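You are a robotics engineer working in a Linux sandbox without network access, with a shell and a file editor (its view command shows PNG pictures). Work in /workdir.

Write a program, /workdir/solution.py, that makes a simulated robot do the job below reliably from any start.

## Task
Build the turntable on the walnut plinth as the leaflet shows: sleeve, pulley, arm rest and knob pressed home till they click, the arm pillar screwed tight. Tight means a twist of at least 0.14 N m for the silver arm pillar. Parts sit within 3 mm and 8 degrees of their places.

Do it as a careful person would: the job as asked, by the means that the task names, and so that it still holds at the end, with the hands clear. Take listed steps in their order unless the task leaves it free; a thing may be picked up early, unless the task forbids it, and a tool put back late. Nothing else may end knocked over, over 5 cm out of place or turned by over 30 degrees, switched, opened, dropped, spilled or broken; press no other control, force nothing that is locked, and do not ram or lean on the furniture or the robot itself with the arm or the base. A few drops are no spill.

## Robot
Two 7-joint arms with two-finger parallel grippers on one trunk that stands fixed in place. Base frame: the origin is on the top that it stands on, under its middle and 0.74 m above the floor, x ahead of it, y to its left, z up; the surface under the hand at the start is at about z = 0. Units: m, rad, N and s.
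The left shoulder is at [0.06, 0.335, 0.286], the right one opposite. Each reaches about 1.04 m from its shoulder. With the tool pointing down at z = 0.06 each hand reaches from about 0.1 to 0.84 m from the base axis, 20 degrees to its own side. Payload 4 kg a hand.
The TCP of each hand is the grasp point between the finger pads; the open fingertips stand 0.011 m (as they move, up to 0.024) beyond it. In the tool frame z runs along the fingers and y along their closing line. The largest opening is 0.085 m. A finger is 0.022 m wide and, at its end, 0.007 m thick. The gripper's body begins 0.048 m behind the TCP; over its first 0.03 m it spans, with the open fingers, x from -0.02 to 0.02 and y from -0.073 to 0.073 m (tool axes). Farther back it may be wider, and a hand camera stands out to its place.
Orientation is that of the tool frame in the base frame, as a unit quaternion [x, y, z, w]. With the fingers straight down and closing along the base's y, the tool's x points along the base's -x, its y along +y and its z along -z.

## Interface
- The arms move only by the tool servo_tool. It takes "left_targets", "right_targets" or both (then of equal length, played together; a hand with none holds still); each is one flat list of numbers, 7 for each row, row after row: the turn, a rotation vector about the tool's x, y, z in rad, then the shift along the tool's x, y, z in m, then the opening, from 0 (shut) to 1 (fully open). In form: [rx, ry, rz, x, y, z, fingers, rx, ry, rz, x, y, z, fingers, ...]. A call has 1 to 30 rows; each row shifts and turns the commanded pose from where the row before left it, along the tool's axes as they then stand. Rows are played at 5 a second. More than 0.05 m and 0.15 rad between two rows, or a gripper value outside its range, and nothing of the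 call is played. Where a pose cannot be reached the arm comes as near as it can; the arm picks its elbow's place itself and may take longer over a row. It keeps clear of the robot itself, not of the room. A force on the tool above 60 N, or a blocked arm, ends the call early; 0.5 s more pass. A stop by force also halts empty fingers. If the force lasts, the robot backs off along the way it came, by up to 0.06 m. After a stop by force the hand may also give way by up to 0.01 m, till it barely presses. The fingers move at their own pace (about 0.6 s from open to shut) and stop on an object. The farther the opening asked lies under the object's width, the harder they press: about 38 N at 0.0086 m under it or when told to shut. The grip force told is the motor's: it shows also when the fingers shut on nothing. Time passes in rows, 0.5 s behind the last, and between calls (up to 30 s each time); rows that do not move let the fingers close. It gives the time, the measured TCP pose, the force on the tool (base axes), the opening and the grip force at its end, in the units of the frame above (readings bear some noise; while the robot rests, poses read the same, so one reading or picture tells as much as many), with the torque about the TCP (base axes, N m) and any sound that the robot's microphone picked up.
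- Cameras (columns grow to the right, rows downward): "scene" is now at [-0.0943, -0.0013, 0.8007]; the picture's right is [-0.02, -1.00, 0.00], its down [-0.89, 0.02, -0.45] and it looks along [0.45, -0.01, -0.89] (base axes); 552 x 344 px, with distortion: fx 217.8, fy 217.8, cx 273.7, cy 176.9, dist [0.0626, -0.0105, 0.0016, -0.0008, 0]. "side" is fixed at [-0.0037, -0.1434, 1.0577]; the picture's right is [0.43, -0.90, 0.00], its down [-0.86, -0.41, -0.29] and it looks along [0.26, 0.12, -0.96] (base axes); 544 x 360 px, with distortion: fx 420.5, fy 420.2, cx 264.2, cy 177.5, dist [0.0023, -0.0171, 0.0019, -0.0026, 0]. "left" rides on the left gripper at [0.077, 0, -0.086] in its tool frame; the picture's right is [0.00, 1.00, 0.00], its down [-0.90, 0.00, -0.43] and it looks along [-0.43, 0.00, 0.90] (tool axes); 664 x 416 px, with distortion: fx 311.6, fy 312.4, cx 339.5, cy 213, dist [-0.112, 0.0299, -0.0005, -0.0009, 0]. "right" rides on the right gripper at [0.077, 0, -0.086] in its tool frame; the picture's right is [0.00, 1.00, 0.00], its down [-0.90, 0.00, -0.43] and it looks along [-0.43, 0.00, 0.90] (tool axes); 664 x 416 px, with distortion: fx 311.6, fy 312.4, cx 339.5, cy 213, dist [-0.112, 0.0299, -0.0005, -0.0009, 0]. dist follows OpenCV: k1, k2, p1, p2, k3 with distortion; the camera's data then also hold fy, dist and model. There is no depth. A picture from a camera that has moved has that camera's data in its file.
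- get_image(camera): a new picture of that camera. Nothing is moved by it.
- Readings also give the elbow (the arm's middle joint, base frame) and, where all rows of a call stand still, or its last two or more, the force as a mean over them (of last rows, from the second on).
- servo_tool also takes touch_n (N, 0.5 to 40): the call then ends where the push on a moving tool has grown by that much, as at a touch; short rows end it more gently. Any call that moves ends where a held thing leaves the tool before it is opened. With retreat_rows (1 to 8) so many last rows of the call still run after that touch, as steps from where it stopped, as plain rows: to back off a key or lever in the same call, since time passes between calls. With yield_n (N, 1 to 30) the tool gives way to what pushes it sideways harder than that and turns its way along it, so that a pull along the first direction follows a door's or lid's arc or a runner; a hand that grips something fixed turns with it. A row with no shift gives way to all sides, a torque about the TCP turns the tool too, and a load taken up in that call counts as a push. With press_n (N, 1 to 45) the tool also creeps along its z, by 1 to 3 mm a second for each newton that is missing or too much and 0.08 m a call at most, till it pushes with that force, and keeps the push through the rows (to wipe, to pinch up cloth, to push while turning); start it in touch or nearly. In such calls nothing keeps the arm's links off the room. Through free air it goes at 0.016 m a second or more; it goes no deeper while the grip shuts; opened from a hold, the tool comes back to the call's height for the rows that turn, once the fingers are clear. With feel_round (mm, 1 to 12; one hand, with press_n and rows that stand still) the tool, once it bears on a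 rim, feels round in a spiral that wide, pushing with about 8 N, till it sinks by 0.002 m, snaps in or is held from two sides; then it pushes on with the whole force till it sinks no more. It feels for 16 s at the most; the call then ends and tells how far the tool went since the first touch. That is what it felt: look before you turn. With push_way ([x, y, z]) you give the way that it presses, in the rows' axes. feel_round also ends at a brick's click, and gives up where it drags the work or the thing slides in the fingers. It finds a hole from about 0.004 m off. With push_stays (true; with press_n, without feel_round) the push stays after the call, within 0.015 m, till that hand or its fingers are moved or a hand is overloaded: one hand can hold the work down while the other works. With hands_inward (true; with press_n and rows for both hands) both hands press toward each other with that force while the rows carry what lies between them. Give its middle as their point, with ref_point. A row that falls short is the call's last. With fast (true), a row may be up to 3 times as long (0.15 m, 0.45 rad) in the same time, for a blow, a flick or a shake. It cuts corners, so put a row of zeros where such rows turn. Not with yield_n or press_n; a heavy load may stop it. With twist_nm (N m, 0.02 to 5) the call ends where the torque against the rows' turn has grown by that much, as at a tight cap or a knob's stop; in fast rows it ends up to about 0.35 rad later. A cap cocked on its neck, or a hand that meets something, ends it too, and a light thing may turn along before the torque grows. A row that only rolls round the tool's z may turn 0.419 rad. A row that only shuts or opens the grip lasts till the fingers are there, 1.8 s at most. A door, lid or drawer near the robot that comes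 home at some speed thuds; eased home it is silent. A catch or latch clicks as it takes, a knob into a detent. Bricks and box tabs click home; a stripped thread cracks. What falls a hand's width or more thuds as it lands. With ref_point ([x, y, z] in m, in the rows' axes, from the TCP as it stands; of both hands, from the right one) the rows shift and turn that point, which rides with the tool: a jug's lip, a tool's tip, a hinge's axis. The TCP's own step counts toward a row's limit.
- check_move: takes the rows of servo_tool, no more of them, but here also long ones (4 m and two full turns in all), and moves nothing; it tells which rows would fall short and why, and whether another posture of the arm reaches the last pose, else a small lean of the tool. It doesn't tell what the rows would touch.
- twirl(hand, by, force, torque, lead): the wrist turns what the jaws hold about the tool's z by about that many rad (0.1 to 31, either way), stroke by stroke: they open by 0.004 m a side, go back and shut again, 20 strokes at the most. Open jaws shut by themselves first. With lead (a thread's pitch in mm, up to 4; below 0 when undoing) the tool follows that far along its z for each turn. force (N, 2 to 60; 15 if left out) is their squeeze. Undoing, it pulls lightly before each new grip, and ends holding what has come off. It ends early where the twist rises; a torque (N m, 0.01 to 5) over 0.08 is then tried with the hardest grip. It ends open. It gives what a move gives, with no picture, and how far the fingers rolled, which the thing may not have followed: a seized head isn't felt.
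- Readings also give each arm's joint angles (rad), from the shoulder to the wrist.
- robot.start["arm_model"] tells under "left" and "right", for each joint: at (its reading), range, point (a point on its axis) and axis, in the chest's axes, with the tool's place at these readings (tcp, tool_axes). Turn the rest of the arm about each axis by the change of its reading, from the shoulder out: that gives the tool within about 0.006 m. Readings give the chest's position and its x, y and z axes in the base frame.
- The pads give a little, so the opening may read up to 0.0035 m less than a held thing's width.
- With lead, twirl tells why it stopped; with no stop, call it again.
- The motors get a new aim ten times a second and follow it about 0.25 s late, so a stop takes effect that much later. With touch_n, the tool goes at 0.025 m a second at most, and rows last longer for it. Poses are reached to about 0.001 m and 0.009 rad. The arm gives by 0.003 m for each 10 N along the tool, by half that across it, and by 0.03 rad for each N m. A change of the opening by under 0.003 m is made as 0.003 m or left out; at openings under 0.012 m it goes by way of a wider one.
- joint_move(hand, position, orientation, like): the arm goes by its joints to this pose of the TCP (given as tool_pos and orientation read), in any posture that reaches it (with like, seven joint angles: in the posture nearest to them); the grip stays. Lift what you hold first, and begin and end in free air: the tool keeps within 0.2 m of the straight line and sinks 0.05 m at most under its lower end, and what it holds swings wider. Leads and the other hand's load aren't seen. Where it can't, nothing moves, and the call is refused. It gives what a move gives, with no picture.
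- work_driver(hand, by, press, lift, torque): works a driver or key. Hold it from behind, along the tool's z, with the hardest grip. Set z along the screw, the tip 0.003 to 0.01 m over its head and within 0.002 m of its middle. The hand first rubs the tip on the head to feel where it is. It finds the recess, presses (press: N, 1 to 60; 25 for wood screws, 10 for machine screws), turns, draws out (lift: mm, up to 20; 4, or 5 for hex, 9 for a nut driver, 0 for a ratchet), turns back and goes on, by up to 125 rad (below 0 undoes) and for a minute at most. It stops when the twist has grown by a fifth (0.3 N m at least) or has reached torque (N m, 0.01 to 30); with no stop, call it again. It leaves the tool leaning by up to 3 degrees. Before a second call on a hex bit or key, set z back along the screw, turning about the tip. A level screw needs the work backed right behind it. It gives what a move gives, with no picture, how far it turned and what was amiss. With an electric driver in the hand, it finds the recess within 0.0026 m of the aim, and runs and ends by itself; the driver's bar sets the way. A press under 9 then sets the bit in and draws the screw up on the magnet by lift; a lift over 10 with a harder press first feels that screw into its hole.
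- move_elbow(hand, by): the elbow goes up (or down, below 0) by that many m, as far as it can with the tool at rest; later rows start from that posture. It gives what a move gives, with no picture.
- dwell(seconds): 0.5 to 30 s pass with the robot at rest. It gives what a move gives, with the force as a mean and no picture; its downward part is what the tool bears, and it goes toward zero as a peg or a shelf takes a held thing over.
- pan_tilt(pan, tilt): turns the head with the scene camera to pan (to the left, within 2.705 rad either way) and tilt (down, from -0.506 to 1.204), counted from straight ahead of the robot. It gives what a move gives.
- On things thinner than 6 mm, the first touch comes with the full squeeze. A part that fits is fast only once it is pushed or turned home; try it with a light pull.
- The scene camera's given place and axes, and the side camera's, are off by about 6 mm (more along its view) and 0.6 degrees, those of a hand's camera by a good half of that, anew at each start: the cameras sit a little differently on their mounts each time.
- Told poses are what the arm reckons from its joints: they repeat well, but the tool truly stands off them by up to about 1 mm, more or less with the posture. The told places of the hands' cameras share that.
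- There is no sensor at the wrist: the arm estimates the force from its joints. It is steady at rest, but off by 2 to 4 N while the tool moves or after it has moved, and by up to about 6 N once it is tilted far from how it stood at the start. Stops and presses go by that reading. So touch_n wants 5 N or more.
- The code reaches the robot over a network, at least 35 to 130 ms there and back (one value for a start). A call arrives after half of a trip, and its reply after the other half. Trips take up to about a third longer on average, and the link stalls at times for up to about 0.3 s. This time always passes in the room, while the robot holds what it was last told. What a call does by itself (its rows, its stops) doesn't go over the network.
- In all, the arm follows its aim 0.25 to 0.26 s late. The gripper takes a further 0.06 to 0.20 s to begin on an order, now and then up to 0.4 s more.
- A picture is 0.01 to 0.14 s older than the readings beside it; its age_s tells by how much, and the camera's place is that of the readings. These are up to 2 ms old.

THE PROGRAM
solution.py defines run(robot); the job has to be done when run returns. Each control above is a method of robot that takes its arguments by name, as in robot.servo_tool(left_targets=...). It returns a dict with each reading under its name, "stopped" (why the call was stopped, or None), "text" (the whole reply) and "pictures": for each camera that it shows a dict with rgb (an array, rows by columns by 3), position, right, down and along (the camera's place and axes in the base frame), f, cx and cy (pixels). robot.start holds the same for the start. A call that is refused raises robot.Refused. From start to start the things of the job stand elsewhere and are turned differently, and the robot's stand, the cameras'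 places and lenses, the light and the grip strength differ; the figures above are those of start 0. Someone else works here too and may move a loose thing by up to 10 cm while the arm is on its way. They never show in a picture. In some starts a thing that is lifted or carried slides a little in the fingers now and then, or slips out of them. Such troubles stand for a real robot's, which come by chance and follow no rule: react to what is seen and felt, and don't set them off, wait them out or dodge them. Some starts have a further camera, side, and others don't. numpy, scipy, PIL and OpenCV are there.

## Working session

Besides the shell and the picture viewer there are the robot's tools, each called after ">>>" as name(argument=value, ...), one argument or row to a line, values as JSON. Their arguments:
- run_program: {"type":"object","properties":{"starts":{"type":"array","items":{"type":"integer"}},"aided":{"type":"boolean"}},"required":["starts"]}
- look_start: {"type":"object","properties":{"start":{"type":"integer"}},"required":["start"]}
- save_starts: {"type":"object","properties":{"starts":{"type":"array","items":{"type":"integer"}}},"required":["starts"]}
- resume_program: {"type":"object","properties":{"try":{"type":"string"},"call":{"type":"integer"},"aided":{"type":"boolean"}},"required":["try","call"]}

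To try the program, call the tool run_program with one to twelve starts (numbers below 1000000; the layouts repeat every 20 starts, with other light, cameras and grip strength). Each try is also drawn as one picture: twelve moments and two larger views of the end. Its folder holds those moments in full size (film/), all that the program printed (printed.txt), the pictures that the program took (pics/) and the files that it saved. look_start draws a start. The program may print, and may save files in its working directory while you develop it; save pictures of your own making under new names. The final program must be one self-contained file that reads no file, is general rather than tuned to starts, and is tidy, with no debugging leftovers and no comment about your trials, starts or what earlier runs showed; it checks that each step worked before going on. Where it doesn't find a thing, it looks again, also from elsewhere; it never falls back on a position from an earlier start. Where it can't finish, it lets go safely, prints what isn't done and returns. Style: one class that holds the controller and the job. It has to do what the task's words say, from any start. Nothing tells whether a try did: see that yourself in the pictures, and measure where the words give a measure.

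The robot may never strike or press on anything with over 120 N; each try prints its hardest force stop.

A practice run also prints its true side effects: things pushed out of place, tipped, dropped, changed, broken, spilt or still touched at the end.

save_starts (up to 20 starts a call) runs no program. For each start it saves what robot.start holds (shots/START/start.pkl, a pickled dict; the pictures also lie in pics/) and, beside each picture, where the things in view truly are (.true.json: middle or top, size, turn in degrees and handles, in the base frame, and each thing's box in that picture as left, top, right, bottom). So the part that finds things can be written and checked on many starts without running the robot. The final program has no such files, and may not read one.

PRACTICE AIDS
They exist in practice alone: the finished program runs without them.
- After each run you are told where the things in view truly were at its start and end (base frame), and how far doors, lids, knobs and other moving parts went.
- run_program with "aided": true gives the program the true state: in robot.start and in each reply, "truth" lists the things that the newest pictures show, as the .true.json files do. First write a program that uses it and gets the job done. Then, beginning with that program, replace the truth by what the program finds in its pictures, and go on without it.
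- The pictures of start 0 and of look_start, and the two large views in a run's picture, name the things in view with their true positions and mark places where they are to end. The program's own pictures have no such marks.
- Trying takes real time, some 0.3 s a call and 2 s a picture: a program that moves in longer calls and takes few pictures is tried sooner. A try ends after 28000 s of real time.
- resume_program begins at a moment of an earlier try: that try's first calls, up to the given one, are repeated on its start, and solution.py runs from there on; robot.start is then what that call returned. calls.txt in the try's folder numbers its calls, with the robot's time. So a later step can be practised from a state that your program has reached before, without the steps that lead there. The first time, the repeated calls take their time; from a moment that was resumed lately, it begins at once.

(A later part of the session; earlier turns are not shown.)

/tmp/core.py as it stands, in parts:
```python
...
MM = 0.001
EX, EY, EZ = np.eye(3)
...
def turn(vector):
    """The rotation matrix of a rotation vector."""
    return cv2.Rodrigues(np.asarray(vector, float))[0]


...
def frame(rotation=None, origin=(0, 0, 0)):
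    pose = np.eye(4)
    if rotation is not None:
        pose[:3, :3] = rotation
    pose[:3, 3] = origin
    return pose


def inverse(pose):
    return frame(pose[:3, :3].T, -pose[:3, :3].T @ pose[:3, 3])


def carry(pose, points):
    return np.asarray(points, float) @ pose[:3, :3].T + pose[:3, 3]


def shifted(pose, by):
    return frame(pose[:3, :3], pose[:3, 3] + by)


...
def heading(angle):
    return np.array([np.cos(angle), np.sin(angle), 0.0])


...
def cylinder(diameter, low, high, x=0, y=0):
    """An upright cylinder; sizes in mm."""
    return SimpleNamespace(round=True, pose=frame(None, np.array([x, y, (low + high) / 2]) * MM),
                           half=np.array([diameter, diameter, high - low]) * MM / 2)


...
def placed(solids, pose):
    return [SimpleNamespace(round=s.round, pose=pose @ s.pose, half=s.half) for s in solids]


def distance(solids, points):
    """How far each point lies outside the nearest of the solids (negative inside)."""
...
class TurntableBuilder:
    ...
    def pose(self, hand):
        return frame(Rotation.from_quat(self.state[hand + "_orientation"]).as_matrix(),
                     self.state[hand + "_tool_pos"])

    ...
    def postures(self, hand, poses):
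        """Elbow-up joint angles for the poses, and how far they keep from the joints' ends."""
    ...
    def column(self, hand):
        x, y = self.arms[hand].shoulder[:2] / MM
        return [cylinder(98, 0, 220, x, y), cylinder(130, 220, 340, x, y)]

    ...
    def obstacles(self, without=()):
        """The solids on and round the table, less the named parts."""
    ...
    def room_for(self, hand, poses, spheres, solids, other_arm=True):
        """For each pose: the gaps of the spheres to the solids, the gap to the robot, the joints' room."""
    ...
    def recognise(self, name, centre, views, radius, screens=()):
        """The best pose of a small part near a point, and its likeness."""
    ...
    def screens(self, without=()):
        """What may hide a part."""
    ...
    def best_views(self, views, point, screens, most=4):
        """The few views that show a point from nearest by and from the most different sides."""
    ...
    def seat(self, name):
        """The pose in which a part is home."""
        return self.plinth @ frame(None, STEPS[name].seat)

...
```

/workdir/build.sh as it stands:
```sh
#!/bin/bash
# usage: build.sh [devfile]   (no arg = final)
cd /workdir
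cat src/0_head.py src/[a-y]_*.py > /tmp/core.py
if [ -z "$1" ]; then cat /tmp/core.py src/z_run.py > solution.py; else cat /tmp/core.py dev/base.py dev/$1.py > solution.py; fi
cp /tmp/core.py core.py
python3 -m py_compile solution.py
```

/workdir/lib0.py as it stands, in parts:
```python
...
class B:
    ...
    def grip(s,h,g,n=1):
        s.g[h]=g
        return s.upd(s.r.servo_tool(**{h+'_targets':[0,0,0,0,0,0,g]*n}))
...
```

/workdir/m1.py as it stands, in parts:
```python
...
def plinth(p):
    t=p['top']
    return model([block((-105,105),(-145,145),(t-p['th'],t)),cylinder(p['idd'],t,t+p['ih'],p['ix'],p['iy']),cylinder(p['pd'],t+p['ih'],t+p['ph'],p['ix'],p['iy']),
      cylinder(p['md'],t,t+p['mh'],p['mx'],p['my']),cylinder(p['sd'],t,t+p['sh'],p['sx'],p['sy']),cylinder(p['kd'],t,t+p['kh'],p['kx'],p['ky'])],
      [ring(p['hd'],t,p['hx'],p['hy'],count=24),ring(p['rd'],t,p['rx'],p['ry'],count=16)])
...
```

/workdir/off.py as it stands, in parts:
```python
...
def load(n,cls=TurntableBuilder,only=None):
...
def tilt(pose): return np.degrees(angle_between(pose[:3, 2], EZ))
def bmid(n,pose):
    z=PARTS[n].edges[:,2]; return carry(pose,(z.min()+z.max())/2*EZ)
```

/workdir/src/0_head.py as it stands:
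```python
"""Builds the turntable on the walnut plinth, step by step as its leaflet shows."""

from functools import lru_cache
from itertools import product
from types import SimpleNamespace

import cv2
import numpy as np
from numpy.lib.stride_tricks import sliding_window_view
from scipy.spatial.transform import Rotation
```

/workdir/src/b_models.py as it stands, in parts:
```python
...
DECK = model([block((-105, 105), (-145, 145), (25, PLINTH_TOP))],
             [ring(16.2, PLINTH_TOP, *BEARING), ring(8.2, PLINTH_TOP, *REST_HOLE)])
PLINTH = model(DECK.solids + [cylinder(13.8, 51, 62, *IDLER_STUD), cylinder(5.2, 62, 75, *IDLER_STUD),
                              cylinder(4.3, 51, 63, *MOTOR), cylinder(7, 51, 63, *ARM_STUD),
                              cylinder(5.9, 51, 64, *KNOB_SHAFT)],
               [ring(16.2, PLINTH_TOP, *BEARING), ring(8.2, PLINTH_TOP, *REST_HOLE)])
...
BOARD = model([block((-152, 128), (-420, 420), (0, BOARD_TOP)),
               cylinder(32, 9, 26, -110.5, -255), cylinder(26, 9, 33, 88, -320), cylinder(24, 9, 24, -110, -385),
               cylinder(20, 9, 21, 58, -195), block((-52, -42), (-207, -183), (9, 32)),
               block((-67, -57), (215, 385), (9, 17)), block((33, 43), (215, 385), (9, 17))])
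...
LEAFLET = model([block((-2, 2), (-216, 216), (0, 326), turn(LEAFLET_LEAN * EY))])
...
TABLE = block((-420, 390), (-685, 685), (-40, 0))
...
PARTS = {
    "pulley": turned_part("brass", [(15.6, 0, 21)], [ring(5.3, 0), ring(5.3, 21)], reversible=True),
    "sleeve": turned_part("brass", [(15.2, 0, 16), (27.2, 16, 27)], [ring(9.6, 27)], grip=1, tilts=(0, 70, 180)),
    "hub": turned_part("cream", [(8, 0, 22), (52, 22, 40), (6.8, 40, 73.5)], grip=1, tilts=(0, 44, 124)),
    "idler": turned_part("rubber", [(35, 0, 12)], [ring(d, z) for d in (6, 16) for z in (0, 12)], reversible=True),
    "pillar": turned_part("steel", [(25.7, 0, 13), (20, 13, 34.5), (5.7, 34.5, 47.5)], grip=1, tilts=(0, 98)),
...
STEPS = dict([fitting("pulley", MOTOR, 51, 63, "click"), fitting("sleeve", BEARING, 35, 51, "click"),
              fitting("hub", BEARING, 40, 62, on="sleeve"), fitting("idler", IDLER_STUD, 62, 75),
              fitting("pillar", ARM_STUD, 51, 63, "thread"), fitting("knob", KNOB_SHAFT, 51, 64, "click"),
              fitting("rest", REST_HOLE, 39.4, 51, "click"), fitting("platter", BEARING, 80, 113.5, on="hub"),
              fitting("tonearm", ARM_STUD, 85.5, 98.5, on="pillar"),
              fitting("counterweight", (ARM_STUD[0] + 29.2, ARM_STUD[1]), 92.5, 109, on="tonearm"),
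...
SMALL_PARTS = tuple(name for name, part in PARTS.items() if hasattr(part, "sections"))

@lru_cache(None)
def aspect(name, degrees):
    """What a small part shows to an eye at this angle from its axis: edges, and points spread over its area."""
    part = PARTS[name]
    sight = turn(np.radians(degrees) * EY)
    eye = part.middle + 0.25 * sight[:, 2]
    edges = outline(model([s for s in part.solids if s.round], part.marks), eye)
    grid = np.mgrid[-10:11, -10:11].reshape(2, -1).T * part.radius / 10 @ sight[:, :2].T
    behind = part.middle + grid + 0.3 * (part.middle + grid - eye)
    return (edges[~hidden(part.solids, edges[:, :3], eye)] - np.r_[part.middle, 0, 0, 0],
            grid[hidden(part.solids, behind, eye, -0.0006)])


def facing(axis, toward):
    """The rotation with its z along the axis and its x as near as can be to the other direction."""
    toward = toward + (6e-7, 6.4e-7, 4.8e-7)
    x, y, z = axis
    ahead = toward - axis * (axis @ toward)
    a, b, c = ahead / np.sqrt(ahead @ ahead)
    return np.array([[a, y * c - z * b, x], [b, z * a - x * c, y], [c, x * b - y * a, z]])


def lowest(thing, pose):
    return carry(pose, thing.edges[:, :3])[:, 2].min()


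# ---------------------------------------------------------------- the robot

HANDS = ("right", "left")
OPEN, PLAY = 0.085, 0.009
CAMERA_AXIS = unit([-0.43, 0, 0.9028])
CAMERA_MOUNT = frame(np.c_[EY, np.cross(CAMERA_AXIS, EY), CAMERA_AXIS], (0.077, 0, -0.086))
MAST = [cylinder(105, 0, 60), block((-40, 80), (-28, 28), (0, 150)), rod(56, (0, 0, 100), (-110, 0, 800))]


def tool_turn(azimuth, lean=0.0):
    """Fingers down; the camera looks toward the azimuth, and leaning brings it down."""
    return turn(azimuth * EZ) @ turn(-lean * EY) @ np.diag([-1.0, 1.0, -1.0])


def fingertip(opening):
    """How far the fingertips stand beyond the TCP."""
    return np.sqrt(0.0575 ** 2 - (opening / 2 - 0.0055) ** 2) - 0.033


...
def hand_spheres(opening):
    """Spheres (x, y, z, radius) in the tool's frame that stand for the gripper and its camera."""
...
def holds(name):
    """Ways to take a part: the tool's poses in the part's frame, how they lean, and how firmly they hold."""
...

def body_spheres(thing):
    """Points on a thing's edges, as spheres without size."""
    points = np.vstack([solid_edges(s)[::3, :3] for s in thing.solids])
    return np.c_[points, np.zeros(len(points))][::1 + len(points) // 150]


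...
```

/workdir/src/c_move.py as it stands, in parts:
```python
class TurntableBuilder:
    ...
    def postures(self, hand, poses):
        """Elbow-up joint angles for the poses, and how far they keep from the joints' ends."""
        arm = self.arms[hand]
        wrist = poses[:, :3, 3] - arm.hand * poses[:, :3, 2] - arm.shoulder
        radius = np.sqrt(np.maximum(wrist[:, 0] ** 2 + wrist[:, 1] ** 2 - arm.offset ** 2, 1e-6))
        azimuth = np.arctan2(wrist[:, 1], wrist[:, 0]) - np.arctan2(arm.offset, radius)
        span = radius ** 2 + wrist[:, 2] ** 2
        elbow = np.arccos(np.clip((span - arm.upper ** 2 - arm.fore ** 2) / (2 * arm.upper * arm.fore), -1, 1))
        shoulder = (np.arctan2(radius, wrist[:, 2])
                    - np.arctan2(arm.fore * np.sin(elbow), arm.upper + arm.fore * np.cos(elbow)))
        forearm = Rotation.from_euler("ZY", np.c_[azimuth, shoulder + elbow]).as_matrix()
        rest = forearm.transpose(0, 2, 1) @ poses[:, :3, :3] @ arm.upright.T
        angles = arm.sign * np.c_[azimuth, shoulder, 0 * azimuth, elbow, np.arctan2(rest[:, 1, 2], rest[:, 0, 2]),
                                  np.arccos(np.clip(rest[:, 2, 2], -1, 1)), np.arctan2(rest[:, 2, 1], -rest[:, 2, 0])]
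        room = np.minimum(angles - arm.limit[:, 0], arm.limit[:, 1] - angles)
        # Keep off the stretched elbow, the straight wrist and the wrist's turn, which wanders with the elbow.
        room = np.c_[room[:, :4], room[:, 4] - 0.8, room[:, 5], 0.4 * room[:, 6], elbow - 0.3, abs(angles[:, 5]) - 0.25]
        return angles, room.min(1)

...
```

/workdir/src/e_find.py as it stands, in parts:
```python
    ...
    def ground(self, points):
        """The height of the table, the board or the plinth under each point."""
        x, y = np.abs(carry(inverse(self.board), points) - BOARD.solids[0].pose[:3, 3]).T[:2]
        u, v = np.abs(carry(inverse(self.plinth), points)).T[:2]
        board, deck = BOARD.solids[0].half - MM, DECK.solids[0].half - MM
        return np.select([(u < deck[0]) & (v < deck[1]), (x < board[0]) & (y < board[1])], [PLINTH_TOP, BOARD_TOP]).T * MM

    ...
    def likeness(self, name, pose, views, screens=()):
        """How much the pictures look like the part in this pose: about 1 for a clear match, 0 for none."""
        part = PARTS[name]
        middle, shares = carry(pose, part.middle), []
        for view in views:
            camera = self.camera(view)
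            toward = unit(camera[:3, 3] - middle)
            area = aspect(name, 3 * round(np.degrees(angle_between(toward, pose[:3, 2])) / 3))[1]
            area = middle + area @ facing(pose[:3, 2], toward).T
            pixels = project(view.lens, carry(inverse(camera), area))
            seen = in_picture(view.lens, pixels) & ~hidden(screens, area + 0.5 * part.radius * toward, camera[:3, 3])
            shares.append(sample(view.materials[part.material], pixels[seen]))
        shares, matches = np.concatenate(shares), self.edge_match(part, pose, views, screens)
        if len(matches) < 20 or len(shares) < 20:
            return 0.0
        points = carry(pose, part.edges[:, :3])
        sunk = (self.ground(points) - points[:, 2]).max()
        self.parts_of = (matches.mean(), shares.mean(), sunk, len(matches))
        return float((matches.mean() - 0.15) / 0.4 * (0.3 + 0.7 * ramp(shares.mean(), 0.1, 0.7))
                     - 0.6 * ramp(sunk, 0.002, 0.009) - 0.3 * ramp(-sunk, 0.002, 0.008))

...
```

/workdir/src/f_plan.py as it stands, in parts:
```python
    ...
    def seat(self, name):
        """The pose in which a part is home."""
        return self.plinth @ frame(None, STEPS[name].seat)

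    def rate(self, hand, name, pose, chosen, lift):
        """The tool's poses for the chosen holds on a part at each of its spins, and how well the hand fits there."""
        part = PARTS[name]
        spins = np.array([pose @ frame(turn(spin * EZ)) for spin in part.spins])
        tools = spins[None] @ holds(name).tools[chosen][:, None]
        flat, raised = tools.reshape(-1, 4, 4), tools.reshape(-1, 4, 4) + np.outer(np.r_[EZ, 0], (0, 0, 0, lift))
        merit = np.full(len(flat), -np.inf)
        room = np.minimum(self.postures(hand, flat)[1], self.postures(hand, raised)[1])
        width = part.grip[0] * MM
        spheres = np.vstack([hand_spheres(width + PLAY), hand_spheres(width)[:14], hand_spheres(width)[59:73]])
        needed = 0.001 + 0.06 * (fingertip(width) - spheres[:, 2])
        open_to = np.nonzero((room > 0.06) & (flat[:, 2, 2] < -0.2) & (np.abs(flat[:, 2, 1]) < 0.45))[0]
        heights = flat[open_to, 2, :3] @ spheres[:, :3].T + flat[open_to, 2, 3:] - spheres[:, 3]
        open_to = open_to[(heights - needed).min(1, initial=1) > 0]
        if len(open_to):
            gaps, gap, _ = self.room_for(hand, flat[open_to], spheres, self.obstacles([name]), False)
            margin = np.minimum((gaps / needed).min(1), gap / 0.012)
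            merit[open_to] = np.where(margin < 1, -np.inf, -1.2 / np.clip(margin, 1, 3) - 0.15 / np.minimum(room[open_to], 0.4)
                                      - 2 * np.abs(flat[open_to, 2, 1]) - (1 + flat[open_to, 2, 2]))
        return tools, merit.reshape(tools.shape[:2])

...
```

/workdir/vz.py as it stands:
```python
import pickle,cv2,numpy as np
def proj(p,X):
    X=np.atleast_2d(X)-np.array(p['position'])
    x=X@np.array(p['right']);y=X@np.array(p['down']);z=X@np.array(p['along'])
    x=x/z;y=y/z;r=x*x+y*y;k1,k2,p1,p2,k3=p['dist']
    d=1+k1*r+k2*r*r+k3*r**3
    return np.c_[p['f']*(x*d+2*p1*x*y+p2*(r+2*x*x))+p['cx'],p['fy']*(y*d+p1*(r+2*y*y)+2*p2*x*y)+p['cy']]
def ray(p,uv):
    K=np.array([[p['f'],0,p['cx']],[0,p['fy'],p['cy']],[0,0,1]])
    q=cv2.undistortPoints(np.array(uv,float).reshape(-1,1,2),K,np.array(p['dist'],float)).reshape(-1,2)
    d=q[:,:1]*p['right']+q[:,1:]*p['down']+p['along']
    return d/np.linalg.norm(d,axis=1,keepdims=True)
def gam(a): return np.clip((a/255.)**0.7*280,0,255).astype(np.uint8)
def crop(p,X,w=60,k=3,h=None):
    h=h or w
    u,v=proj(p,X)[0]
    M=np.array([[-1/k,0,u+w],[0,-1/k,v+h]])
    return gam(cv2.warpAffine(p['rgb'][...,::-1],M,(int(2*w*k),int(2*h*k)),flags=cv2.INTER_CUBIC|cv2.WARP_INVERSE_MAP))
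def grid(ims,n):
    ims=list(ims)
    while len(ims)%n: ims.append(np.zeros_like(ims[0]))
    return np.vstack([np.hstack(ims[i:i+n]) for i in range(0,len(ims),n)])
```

```bash
cd /workdir; python3 - <<'E'
s=open('src/f_plan.py').read()
s=s.replace('''        spheres = np.vstack([hand_spheres(width + PLAY), hand_spheres(width)[:14], hand_spheres(width)[59:73]])
''','''        spheres = hand_spheres(width)
        spheres = np.vstack([hand_spheres(width + PLAY), spheres[spheres[:, 2] == spheres[:, 2].max()]])
''')
open('src/f_plan.py','w').write(s)
E
./build.sh survey; cat > t4.py <<'E'
from off import *
fits=pickle.load(open('fits008.pkl','rb'))
for s,names in ((31,'pulley idler rest'),(34,'pulley pillar rest'),(35,'pulley pillar'),(32,'rest'),(33,'rest'),(36,'rest'),(38,'rest platter'),(39,'pulley rest adapter platter'),(29,'adapter'),(22,'sleeve'),(24,'pulley')):
    b,V=load((8,s),only=lambda i,s:False); b.clutter=b.clutter[:1] if s!=37 else []
    b.where={n:p for (k,n),p in fits.items() if k==s}
    b.where.update({'tonearm':b.plinth@frame(None,(0.058,-0.195,0.021)),'platter':b.plinth@frame(None,(-0.012,0.3,0.017))})
    for n in STEPS:
        if n in names.split():
            W=holds(n); ch=np.arange(len(W.leans)); o=[]
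            for h in HANDS:
                for tag,p,l in (('pick',b.where[n],0.05),('flip',b.where[n]@frame(turn(np.pi*EX),2*PARTS[n].middle),0.05),('drop',b.seat(n),0.06)):
                    if tag=='flip' and n!='pulley': continue
                    m=b.rate(h,n,p,ch,l)[1].max(1); L=np.unique(np.degrees(W.leans[np.isfinite(m)]).round().astype(int))
                    o.append(f"{h[0]}{tag}"+(f"{L.min()}..{L.max()}({len(L)})" if len(L) else '-'))
            print(s,n,b.plinth[:2,3],b.where[n][:3,3],b.where[n][:3,2],*o)
        b.where[n]=b.seat(n)
E
python3 t4.py
```

```text
31 pulley [ 0.3  -0.02] [ 0.45 -0.13  0.01] [-0.16 -0.99  0.  ] rpick- rflip- rdrop-60..60(13) lpick- lflip- ldrop-68..60(14)
31 idler [ 0.3  -0.02] [ 0.07 -0.43 -0.  ] [-0.   -0.01  1.  ] rpick- rdrop-38..38(7) lpick- ldrop-60..60(13)
31 rest [ 0.3  -0.02] [ 0.42 -0.38  0.02] [-0.34 -0.94  0.  ] rpick- rdrop-60..60(13) lpick- ldrop-68..52(13)
34 pulley [ 0.35 -0.07] [ 0.2  -0.39  0.02] [ 0.64 -0.77  0.04] rpick60..60(1) rflip- rdrop-75..60(15) lpick- lflip- ldrop-75..60(15)
34 pillar [ 0.35 -0.07] [ 0.3  -0.39  0.01] [-0.  0.  1.] rpick-30..52(7) rdrop-75..60(15) lpick-60..52(11) ldrop-68..60(14)
34 rest [ 0.35 -0.07] [ 0.3  -0.46  0.02] [-0.96 -0.28 -0.01] rpick- rdrop-60..60(13) lpick- ldrop-68..60(14)
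35 pulley [ 0.35 -0.07] [ 0.18 -0.4   0.01] [-0.08  1.   -0.  ] rpick- rflip- rdrop-75..60(15) lpick- lflip- ldrop-75..60(15)
35 pillar [ 0.35 -0.07] [ 0.3  -0.39  0.01] [-0.  0.  1.] rpick-30..52(7) rdrop-75..60(15) lpick-60..52(11) ldrop-68..60(14)
32 rest [0.35 0.03] [ 0.28 -0.33  0.02] [ 0.44 -0.9  -0.  ] rpick- rdrop-68..60(14) lpick- ldrop-68..60(14)
33 rest [0.35 0.03] [ 0.19 -0.37  0.01] [-0.9  -0.43  0.  ] rpick- rdrop-68..60(14) lpick- ldrop-68..60(14)
36 rest [ 0.35 -0.27] [ 0.26 -0.58  0.02] [-1.   -0.01 -0.  ] rpick- rdrop-52..60(12) lpick- ldrop-68..60(13)
38 rest [0.35 0.13] [ 0.15 -0.23  0.01] [ 0.2  -0.98 -0.01] rpick- rdrop-75..60(15) lpick- ldrop-75..60(15)
38 platter [0.35 0.13] [0.34 0.43 0.02] [0. 0. 1.] rpick- rdrop0..0(1) lpick- ldrop0..0(1)
39 pulley [0.35 0.13] [ 0.48 -0.01  0.01] [ 0.72 -0.69  0.  ] rpick- rflip- rdrop-45..45(9) lpick- lflip- ldrop-75..60(15)
39 rest [0.35 0.13] [ 0.26 -0.29  0.02] [-0.45 -0.87 -0.2 ] rpick- rdrop-75..60(15) lpick- ldrop-75..60(15)
39 platter [0.35 0.13] [0.34 0.43 0.02] [0. 0. 1.] rpick- rdrop0..0(1) lpick- ldrop0..0(1)
39 adapter [0.35 0.13] [ 0.35 -0.27  0.01] [-0.01  0.02  1.  ] rpick- rdrop-15..15(3) lpick- ldrop-15..15(3)
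29 adapter [ 0.35 -0.02] [ 0.3  -0.42  0.01] [ 0. -0.  1.] rpick- rdrop-15..15(3) lpick- ldrop-15..15(3)
22 sleeve [0.35 0.23] [ 0.23 -0.06  0.02] [ 0.07 -0.94  0.34] rpick-75..60(5) rdrop-15..15(3) lpick-75..60(7) ldrop-15..15(3)
24 pulley [0.35 0.03] [ 0.19 -0.37  0.02] [ 0.67 -0.74 -0.  ] rpick- rflip- rdrop-60..60(13) lpick- lflip- ldrop-75..60(15)
```

```bash
cd /workdir; cat > t5.py <<'E'
from off import *
R=[(7,s) for s in (21,23,25,26,27,28,30)]+[(6,20)]+[(8,s) for s in (31,32,33,34,35,36,37,38,39,29,22,24)]
ALL={}
for r in R:
    b,V=load(r); T=dict(V[3].truth); 
    for v in V:
        for k,t in v.truth.items(): T.setdefault(k,t)
    b.where={'tonearm':b.plinth@frame(None,(0.058,-0.195,0.021)),'platter':b.plinth@frame(None,(-0.012,0.3,0.017))}
    b.clutter=[]; W={}; out=[]
    for n in SMALL_PARTS:
        c=np.array(T[n]['centre']); vs=b.best_views([v for v in V if n not in v.truth or np.linalg.norm(np.array(v.truth[n]['centre'])-c)<0.003],c,b.screens())
        if not vs: out.append(n+' noview'); continue
        p,l=b.recognise(n,c,vs,0.008,b.screens())
        e=(bmid(n,p)-c)*1e3; dt=tilt(p)-T[n]['tilt']
        if PARTS[n].reversible: dt=min(abs(dt),abs(180-tilt(p)-T[n]['tilt']))
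        if np.abs(e).max()>2 or abs(dt)>5: out.append(f"{n} {e.round(0)} {tilt(p):.0f}/{T[n]['tilt']} l{l:.2f} v{len(vs)}")
        W[n]=p
    print(r[1]%20,*out)
    ALL[r[1]%20]=dict(run=r,where={**b.where,**W},truth=T)
pickle.dump(ALL,open('all.pkl','wb'))
E
python3 t5.py
cat > t6.py <<'E'
from off import *
import sys
ALL=pickle.load(open('all.pkl','rb')); ims=[]
for k in sorted(ALL):
    b,V=load(ALL[k]['run'],only=lambda i,s:False); b.where=ALL[k]['where']; b.clutter=[]
    xs,ys=np.arange(0.36,-0.36,-0.002),np.arange(0.1,-0.56,-0.002)
    P=carry(b.plinth,np.stack(np.meshgrid(xs,ys,0,indexing='ij'),-1)[:,:,0])
    img=np.full(P.shape,200,np.uint8)
    def paint(sol,col,hs):
        for h in hs: img[distance(sol,P+h*EZ)<0]=col
    paint(placed(BOARD.solids[:1],b.board),(150,200,220),[0.004]); paint(placed(BOARD.solids[1:],b.board),(90,150,180),[0.012])
    paint(placed(PLINTH.solids,b.plinth),(40,60,120),[0.04]); paint(MAST+b.column('right'),(255,255,255),[0.03]); paint(placed(LEAFLET.solids,b.leaflet),(255,255,255),[0.001,0.05,0.1])
    r=np.linalg.norm((P-b.arms['right'].shoulder)[...,:2],axis=-1); img[abs(r-0.237)<0.001]=(0,0,255)
    r=np.linalg.norm((P-b.arms['left'].shoulder)[...,:2],axis=-1); img[abs(r-0.73)<0.001]=(255,0,0)
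    C=dict(pulley=(0,0,255),rest=(0,0,0),sleeve=(0,140,255),hub=(230,255,255),idler=(70,70,70),knob=(160,160,0),pillar=(255,0,255),adapter=(0,255,255),weight=(100,0,0),counterweight=(0,170,170),tonearm=(120,120,120),platter=(0,0,0))
    for n,p in b.where.items():
        for q in carry(inverse(b.plinth)@p,PARTS[n].edges[:,:3]):
            i,j=int((0.36-q[0])/0.002),int((0.1-q[1])/0.002)
            if 0<=i<len(xs) and 0<=j<len(ys): img[i,j]=C[n]
    cv2.putText(img,str(k),(3,14),0,0.5,(0,0,0),2); img[:,-1]=0; img[-1]=0; ims.append(img)
cv2.imwrite('v/a.png',grid(ims,5))
E
python3 t6.py
```

```text
1
3
5
6
7
8
10
0 pulley [ 1. -3. -0.] 90/90 l0.56 v4 idler [ 2. -1.  0.] 0/0 l0.41 v4 pillar [2. 5. 1.] 1/0 l0.19 v4 rest [ 0.  2. -3.] 91/90 l0.40 v4 counterweight [ 3. -3. -0.] 13/0 l0.26 v4 weight [-3. -2.  0.] 0/0 l0.28 v4
11
12
13
14
15
16
17
18
19
9
2
4
```

View /workdir/v/a.png

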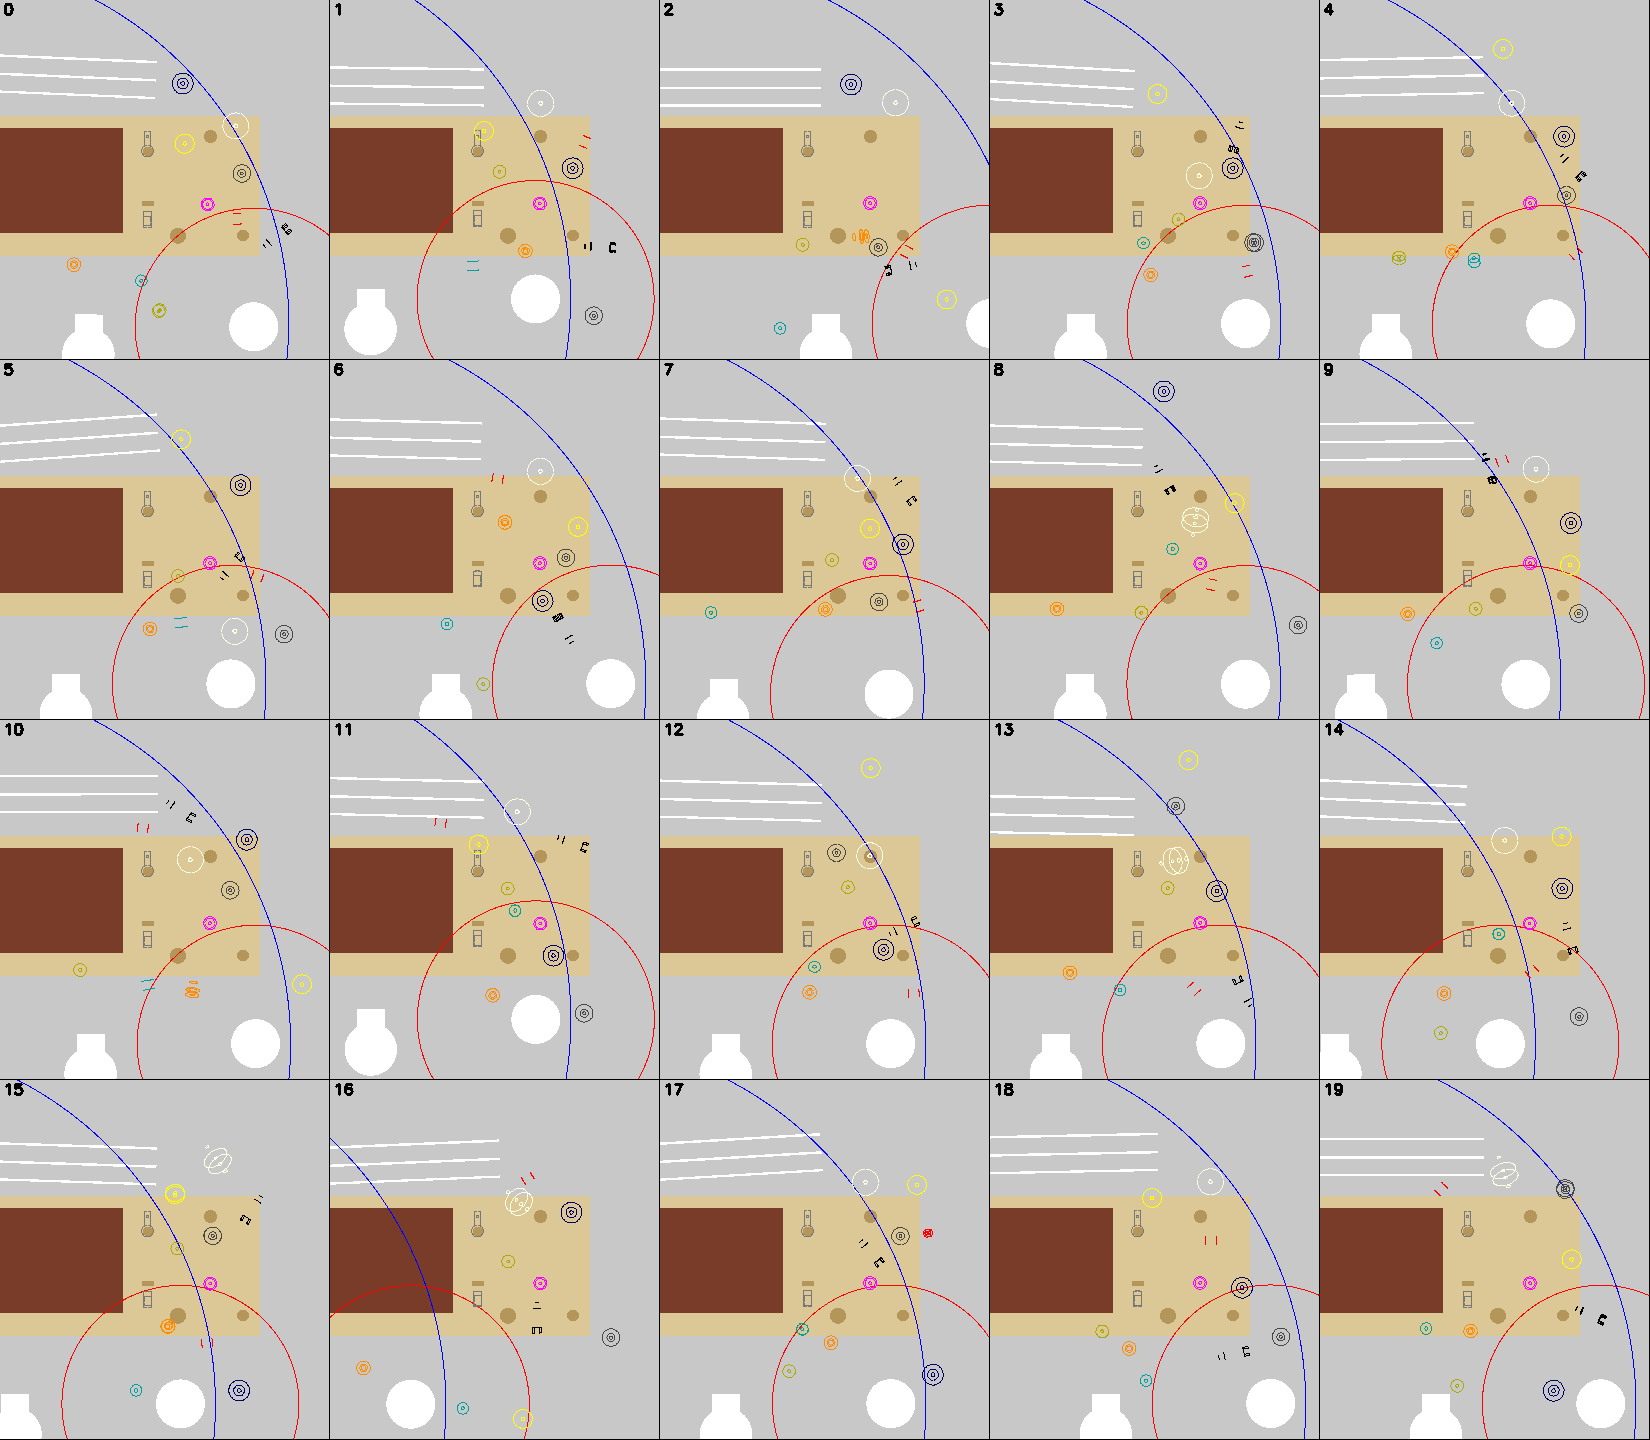

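```bash
cd /workdir; cat > t4.py <<'E'
from off import *
import sys
ALL=pickle.load(open('all.pkl','rb'))
def setup(k):
    b,V=load(ALL[k]['run'],only=lambda i,s:False); b.where=dict(ALL[k]['where']); b.clutter=placed([cylinder(170,0,60,37,-540)],b.board)
    for n in SMALL_PARTS:
        p=b.where[n]; pts=carry(p,PARTS[n].edges[:,:3]); b.where[n]=shifted(p,EZ*max(0,-pts[:,2].min()))
    return b
def explain(b,h,n,pose):
    part=PARTS[n]; W=holds(n)
    spins=np.array([pose@frame(turn(s*EZ)) for s in part.spins]); T=(spins[None]@W.tools[:,None]).reshape(-1,4,4)
    T=T[(T[:,2,2]<-0.2)&(abs(T[:,2,1])<0.45)]
    room=np.minimum(b.postures(h,T)[1],b.postures(h,T+np.outer(np.r_[EZ,0],(0,0,0,0.05)))[1]); n0=len(T); T=T[room>0.06]
    if not len(T): return f"{h[0]}: no IK of {n0}"
    w=part.grip[0]*MM; sp=hand_spheres(w); sp=np.vstack([hand_spheres(w+PLAY),sp[sp[:,2]==sp[:,2].max()]]); need=0.001+0.06*(fingertip(w)-sp[:,2])
    S=b.obstacles([n]); gaps,gap,_=b.room_for(h,T,sp,S,False); m=np.minimum((gaps-need).min(1),gap-0.012); k=m.argmax(); j=(gaps[k]-need).argmin()
    P=carry(T[k],sp[j,:3]); s=S[int(np.argmin([distance([s],P) for s in S]))]
    return f"{h[0]}: ik{len(T)} short{m[k]*1e3:.1f} rob{gap[k]*1e3:.0f} sph{(sp[j]*1e3).round().astype(int)} solid{(s.half*2e3).round().astype(int)} lean{np.degrees(np.arccos(-T[k,2,2])):.0f}"
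if __name__=='__main__':
  for k in sorted(ALL):
    b=setup(k)
    for n in STEPS:
        W=holds(n); ch=np.arange(len(W.leans)); p=b.where[n]
        if not any(np.isfinite(b.rate(h,n,q,ch,0.05)[1]).any() for h in HANDS for q in [p,p@frame(turn(np.pi*EX),2*PARTS[n].middle)][:1+PARTS[n].reversible]):
            print(k,n,round(tilt(p)),*[explain(b,h,n,p) for h in HANDS])
        b.where[n]=b.seat(n)
E
python3 t4.py; python3 -c "
from t4 import *
b=setup(11); a=b.arms['right']; print(a.limit.T,a.upper,a.fore,a.hand,a.offset,a.sign)"
```

```text
0 platter 0 r: no IK of 6 l: no IK of 6
3 platter 0 r: no IK of 6 l: no IK of 6
6 platter 0 r: no IK of 6 l: no IK of 6
8 platter 0 r: no IK of 6 l: no IK of 6
10 pulley 90 r: ik1009 short-3.4 rob50 sph[-11 -20  24   0] solid[280 840   9] lean31 l: ik315 short-3.7 rob50 sph[11 20 24  0] solid[280 840   9] lean16
10 platter 0 r: no IK of 6 l: no IK of 6
11 pulley 90 r: ik1118 short-4.6 rob50 sph[  8 -40 -40  12] solid[210 290  26] lean17 l: ik1086 short-4.6 rob50 sph[  8 -40 -40  12] solid[210 290  26] lean17
14 rest 90 r: ik227 short-1.0 rob50 sph[-11  15  24   0] solid[280 840   9] lean34 l: no IK of 840
15 pulley 89 r: ik975 short-3.0 rob50 sph[11 20 24  0] solid[4000 4000  100] lean41 l: no IK of 1392
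15 hub 124 r: ik107 short-44.0 rob-30 sph[   0    0 -215   44] solid[ 80 420 170] lean49 l: no IK of 496
16 sleeve 180 r: no IK of 0 l: no IK of 0
16 rest 90 r: ik314 short-0.6 rob50 sph[-11  20  24   0] solid[280 840   9] lean32 l: no IK of 840
18 rest 90 r: ik99 short-8.4 rob7 sph[  83    0 -101   21] solid[4000 4000  100] lean53 l: ik71 short-1.5 rob26 sph[ 11 -20  24   0] solid[4000 4000  100] lean20
18 platter 0 r: no IK of 6 l: no IK of 6
19 pulley 90 r: ik1038 short-2.4 rob50 sph[ -4 -20  24   0] solid[280 840   9] lean30 l: ik199 short-4.5 rob50 sph[-11  20  24   0] solid[280 840   9] lean22
19 hub 124 r: no IK of 496 l: ik31 short-63.9 rob-14 sph[   0    0 -215   44] solid[ 80 420 170] lean54
19 rest 97 r: ik388 short-6.0 rob18 sph[-38   0 -99  21] solid[4000 4000  100] lean69 l: ik12 short-79.5 rob-68 sph[ 4 20 24  0] solid[280 840   9] lean28
19 platter 0 r: no IK of 6 l: no IK of 6
[[-3.05 -2.2  -3.05  0.03 -3.05 -2.04 -3.05]
 [ 3.05  2.2   3.05  2.53  3.05  2.04  3.05]] 0.42080651015779863 0.31434293092109244 0.30950104098261555 0.0013459850374013538 [ 1.  1. -1.  1. -1.  1. -1.]
```

```bash
cd /workdir; python3 - <<'E'
s=open('src/b_models.py').read()
a=s.index('@lru_cache(None)\ndef holds'); b=s.index('def body_spheres')
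s=s[:a]+'''@lru_cache(None)
def holds(name):
    """Ways to take a part: the tool's poses in the part's frame, with their widths, leans and merits."""
    part = PARTS[name]
    width, low, high = np.array(part.grip) * MM
    middle, half = (low + high) / 2, (high - low) / 2
    if name == "platter":
        ways = product((0, np.pi), np.radians([0, 10, -10]), (0.0065, 0.008), (0.001, 0.0025))
    elif name == "tonearm":
        ways = product((0, np.pi), np.radians([0, 15, -15]), (0,), (0.004, 0.008))
    else:
        leans = np.radians([0, 15, 30, 38, 45, 52, 60, 70, 80, 90])
        ways = [(0, lean, ahead * np.sign(lean), middle + z * np.sign(np.cos(lean)))
                for lean in np.unique(np.r_[leans, -leans, np.pi - leans, leans[1:] - np.pi].round(6))
                for ahead in ((0,) if abs(np.sin(lean)) < 0.3 else (-0.002, 0.001, 0.0035, 0.0055))
                for z in np.arange(-half - 0.002, half - 0.003, 0.002 if half < 0.012 else 0.005)]
    found = []
    for azimuth, lean, ahead, z in ways:
        rotation = tool_turn(azimuth, lean)
        tool = frame(rotation, (ahead, 0, z) - fingertip(width) * rotation[:, 2])
        line = carry(inverse(tool), np.linspace(low, high, 41)[:, None] * EZ)
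        on_pads = (np.abs(line[:, 0]) < 0.01) & (np.abs(line[:, 2] - fingertip(width) + 0.018) < 0.017)
        contact, depth = 2 * half * on_pads.mean(), (fingertip(width) - line[on_pads, 2]).max(initial=0)
        spheres = hand_spheres(width + 0.002)
        if contact > 0.0045 and (distance(part.solids, carry(tool, spheres[:, :3])) - spheres[:, 3]).min() > 0.0004:
            found.append((tool, width, lean, -0.008 / min(contact, 0.014) - 0.003 / min(depth, 0.008)))
    if name in ("pulley", "knob"):
        for side, aside, ahead in product((1, -1), (0, 0.005, -0.005), (0.003, 0.0055)):
            rotation = np.c_[side * EY, side * EZ, EX]
            found.append((frame(rotation, (ahead - fingertip(2 * half), aside, middle)), 2 * half, np.pi / 2, -2))
    return SimpleNamespace(**dict(zip(("tools", "widths", "leans", "merits"), map(np.array, zip(*found)))))


'''+s[b:]
s=s.replace("OPEN, PLAY = 0.085, 0.009","OPEN = 0.085")
open('src/b_models.py','w').write(s)
s=open('src/c_move.py').read()
s=s.replace("elbow - 0.3, abs(angles[:, 5]) - 0.25]","elbow - 0.3, abs(angles[:, 5]) - 0.1]")
open('src/c_move.py','w').write(s)
E
cat > src/f_plan.py <<'E'

    # ------------------------------------------------------------ planning a carry

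    def seat(self, name):
        """The pose in which a part is home."""
        return self.plinth @ frame(None, STEPS[name].seat)

    def margins(self, hand, name, tools, width, plays):
        """For each play of the jaws round a part: how many times over the hand has the room that it needs."""
        shut = hand_spheres(width)
        tips = shut[shut[:, 2] == shut[:, 2].max()]
        sets = [np.vstack([hand_spheres(width + play), tips]) for play in plays]
        needed = 0.001 + 0.06 * (fingertip(width) - sets[0][:, 2])
        gaps, gap, _ = self.room_for(hand, tools, np.vstack(sets), self.obstacles([name]), False)
        return np.minimum((gaps.reshape(len(tools), len(plays), -1) / needed).min(2).T, gap / 0.012)

    def grips(self, name, pose):
        """For each hand, hold and spin about its axis: the tool's pose at a part, and how well the hand fits there."""
        ways = holds(name)
        spins = np.array([pose @ frame(turn(spin * EZ)) for spin in PARTS[name].spins])
        tools = (spins[None] @ ways.tools[:, None]).reshape(-1, 4, 4)
        widths, merit = np.repeat(ways.widths, len(spins)), np.full((2, len(tools)), -np.inf)
        for width in np.unique(widths):
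            spheres = hand_spheres(width)
            down = np.nonzero((widths == width) & (tools[:, 2, 2] < -0.3) & (np.abs(tools[:, 2, 1]) < 0.45))[0]
            heights = tools[down, 2, :3] @ spheres[:, :3].T + tools[down, 2, 3:] - spheres[:, 3]
            down = down[heights.min(1, initial=1) > 0.001 + self.ground(carry(pose, PARTS[name].edges[:, :3])).min()]
            for k, hand in enumerate(HANDS if len(down) else ()):
                room = np.minimum(*(self.postures(hand, frame(None, lift * EZ) @ tools[down])[1] for lift in (0, 0.06)))
                able, room = down[room > 0.06], room[room > 0.06]
                if len(able):
                    tight, wide = self.margins(hand, name, tools[able], width, (0.004, 0.011))
                    merit[k, able] = np.where(tight < 1, -np.inf, -0.8 / np.clip(tight, 1, 3) + 0.3 * np.clip(wide, -2, 2)
                                              - 0.15 / np.minimum(room, 0.4) - 2 * np.abs(tools[able, 2, 1])
                                              - 0.7 * np.arccos(-tools[able, 2, 2].clip(-1, 1)))
        shape = (len(ways.tools), len(spins))
        return SimpleNamespace(pose=pose, tools=tools.reshape(*shape, 4, 4), merit=merit.reshape(2, *shape))

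    def takings(self, name, pose):
        """The grips on a part as it lies; one that is alike at both ends counts either way up."""
        part = PARTS[name]
        return [self.grips(name, p) for p in [pose, pose @ frame(turn(np.pi * EX), 2 * part.middle)][:1 + part.reversible]]

    def carries(self, name, starts, end, count=1, straight=False, keyed=False):
        """The best ways to carry a part from the grips at one pose to those at another.

        straight: the tool's z has to run along the part's axis; keyed: the part's spin matters at the end."""
        ways, spins, plans = holds(name), PARTS[name].spins, []
        for start, (k, hand) in product(starts, enumerate(HANDS)):
            able = np.nonzero(np.isfinite(start.merit[k].max(1) + end.merit[k].max(1))
                              & (np.abs(ways.leans) < (0.01 if straight else 4)))[0]
            if not len(able):
                continue
            wrists = [self.postures(hand, g.tools[able].reshape(-1, 4, 4))[0][:, 6].reshape(len(able), -1) for g in (start, end)]
            merit = (ways.merits[able, None, None] + start.merit[k, able, :, None] + end.merit[k, able, None, :]
                     - 0.04 * np.abs(wrists[0][:, :, None] - wrists[1][:, None, :]) - 0.5 * (hand not in self.calibrated))
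            if keyed:
                merit[:, np.abs(np.sin(spins[:, None] - spins)) > 0.01] = -np.inf
            for _ in range(count):
                h, i, j = np.unravel_index(merit.argmax(), merit.shape)
                if np.isfinite(merit[h, i, j]):
                    pick, drop = start.tools[able[h], i], end.tools[able[h], j]
                    plans.append(SimpleNamespace(name=name, hand=hand, merit=merit[h, i, j], width=ways.widths[able[h]],
                                                 start=start.pose, pick=pick, drop=drop, end=drop @ inverse(pick) @ start.pose))
                    alike = np.abs(ways.leans[able] - ways.leans[able[h]]) < 0.2
                    near = [np.cos(spins - spins[n]) > 0.8 for n in (i, j)]
                    merit -= 0.4 * alike[:, None, None] * (1.0 * near[0][:, None] + near[1])
        return sorted(plans, key=lambda plan: -plan.merit)

    def free_spots(self, name, count):
        """Flat places with room all round, where a part may be put down for a new grip."""
        feet = self.feet()[::3, ::3].reshape(-1, 3)
        around = (PARTS[name].radius + 0.012) * np.array([heading(k * np.pi / 4) for k in range(8)])
        feet = feet[np.ptp(self.ground(feet[:, None] + around), axis=1) == 0]
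        gaps = np.minimum(distance(self.obstacles([name]) [1:], feet + 0.012 * EZ) * 0 + 1, 1)
        standing = [s for s in self.obstacles([name]) + MAST if not (s.half[:2] > 0.09).all()]
        gaps = np.min([distance(standing, feet + z * EZ) - 0.5 * z for z in (0.008, 0.03, 0.07)], 0) - PARTS[name].radius
        gaps = np.minimum(gaps, np.where(feet[:, 2] < 0.03, distance(placed(DECK.solids, self.plinth), feet + 0.03 * EZ), 1) - 0.04)
        reach = [np.abs(np.linalg.norm((feet - self.arms[hand].shoulder)[:, :2], axis=1) - 0.47) for hand in HANDS]
        merit = np.minimum(gaps, 0.05) - 0.1 * np.max(reach, 0) - 0.2 * np.min(reach, 0)
        merit -= 2 * np.maximum(0.07 + distance(placed([TABLE], self.board), feet - 0.02 * EZ) * 0, 0) * 0
        spots = []
        while len(spots) < count:
            spots.append(feet[merit.argmax()])
            merit[np.linalg.norm(feet - spots[-1], axis=1) < 0.1] = -np.inf
        return spots

    def detours(self, name, starts, goal, **demands):
        """Ways to put a part down elsewhere or otherwise, from where it is best carried on to its goal."""
        part, plans = PARTS[name], []
        tilts = part.tilts[1:] if name == "hub" else part.tilts
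        for spot, tilt in product(self.free_spots(name, 2), tilts):
            for yaw in np.arange(8 if 0 < tilt < np.pi else 1) * np.pi / 4:
                rotation = turn(yaw * EZ) @ turn(tilt * EY)
                pose = frame(rotation, spot - rotation @ part.middle)
                stop = self.grips(name, shifted(pose, (spot[2] - lowest(part, pose)) * EZ))
                first = self.carries(name, starts, stop, 2)
                onward = first and self.carries(name, [stop], goal, **demands)
                for plan in first:
                    plan.merit += onward[0].merit if onward else -10 - tilt
                plans += first
        return sorted(plans, key=lambda plan: -plan.merit)
E
python3 - <<'E'
s=open('/workdir/src/f_plan.py').read()
s=''.join(l for l in s.splitlines(True) if '* 0 + 1, 1)' not in l and 'placed([TABLE]' not in l)
open('/workdir/src/f_plan.py','w').write(s)
s=open('/workdir/src/e_find.py').read()
s=s.replace("        self.parts_of = (matches.mean(), shares.mean(), sunk, len(matches))\n","")
open('/workdir/src/e_find.py','w').write(s)
E
./build.sh survey; cat > t3.py <<'E'
from t4 import *
print(*[f"{n}:{len(holds(n).tools)}" for n in PARTS])
def d(p): return f"{p.hand[0]}{-p.merit:.1f}/{np.degrees(np.arccos(-p.pick[2,2].clip(-1,1))):.0f}>{np.degrees(np.arcsin(-p.drop[2,0])):.0f}"
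for k in map(int,sys.argv[1:]):
    b=setup(k); out=[]; t0=time.time()
    for n in STEPS:
        goal=b.grips(n,b.seat(n)); r=''
        for tr in range(3):
            st=b.takings(n,b.where[n]); P=b.carries(n,st,goal,straight=n=='pillar')
            if P: r+=d(P[0]) if (P[0].merit<-3.2 or tr) else ''; break
            P=b.detours(n,st,goal,straight=n=='pillar')
            if not P: r+='NONE'; break
            r+=f"[{d(P[0])} t{tilt(P[0].end):.0f} z{lowest(PARTS[n],P[0].end)*1e3:.0f}]"; b.where[n]=P[0].end
        if r: out.append(n[:3]+':'+r)
        b.where[n]=b.seat(n)
    print(k,round(time.time()-t0),*out,flush=True)
E
(python3 t3.py 0 1 2 3 4 5 6 7 8 9 > /tmp/a.txt 2>&1 &  python3 t3.py 10 11 12 13 14 15 16 17 18 19 > /tmp/b.txt 2>&1; wait); cat /tmp/a.txt /tmp/b.txt
```

```text
Still running in the background as job /tmp/bash_jobs.1000/98a6e26024e4 (pid 2714).
```

```bash
cat /tmp/a.txt /tmp/b.txt; ps aux | grep t3.py | head -3; free -m
```

```text
pulley:1126 sleeve:534 hub:956 idler:612 pillar:440 knob:968 rest:619 counterweight:612 adapter:496 weight:836 platter:20 tonearm:12
0 63 pul:l6.8/20>-70 res:r5.5/22>-70 pla:r3.3/10>-10
1 82 pul:[r7.1/9>-0 t90 z51]r4.1/45>-45 sle:l3.9/15>15 idl:r4.3/38>38 kno:r5.2/30>-60 res:r5.3/46>-52
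2 79 pul:l5.7/30>-60 sle:[r6.7/22>52 t0 z51]r2.4/0>-0 res:r4.6/39>-52 pla:l3.7/10>10 ada:l4.5/15>15
3 64 pul:r4.3/45>-45 idl:l3.7/7>-30 res:l3.9/52>38 pla:r3.4/10>-10
4 72 pul:r5.6/33>-60 idl:r3.2/15>15 res:[r6.8/5>0 t90 z51]r4.3/45>-45 cou:r3.3/2>38 ada:r4.0/15>15
5 88 pul:r4.0/45>-45 idl:l4.1/30>30 kno:[l6.6/6>0 t90 z51]r3.7/52>-38 res:r5.3/20>-70
6 67 pul:l5.6/38>52 res:r4.4/45>-45 pla:l3.7/10>10 cou:l3.6/15>15
7 74 pul:r5.3/46>45 res:r5.4/20>-70
pulley:1126 sleeve:534 hub:956 idler:612 pillar:440 knob:968 rest:619 counterweight:612 adapter:496 weight:836 platter:20 tonearm:12
10 127 pul:[r7.0/9>-0 t90 z51]r3.8/45>-45 sle:[l6.3/20>52 t0 z51]r2.4/0>-0 kno:[l6.3/1>-0 t90 z51]r3.6/52>-38 res:r4.3/30>-60 pla:r3.4/10>-10 ada:l4.5/15>-15
11 85 pul:[r7.4/8>-0 t90 z51]r4.0/45>-45 sle:l3.9/15>15 idl:r4.6/38>38 res:r6.1/38>52 wei:l3.2/15>15
12 68 pul:r4.4/45>-45 res:r5.4/20>-70
13 77 pul:[l7.2/6>0 t90 z51]r3.9/45>-45 res:l4.1/45>45
14 84 pul:r4.2/44>-45 idl:r3.7/30>30 pil:[r4.4/15>15 t0 z-0]r2.0/0>-0 res:[r6.8/10>10 t90 z0]r4.0/45>45 cou:l3.6/15>-15
15 135 pul:[r9.4/26>-0 t90 z51]r4.1/45>-45 hub:[r6.3/26>-56 t44 z-0]r2.5/6>38 pil:[r4.4/15>15 t0 z0]r2.0/0>-0 res:l3.8/52>38 ada:r3.8/9>-15 wei:r3.3/37>38
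agent     2853  0.0  0.0   4320  2684 ?        S    06:08   0:00 grep t3.py
               total        used        free      shared  buff/cache   available
Mem:            3984         603        3122          13         481        3381
Swap:              0           0           0
```

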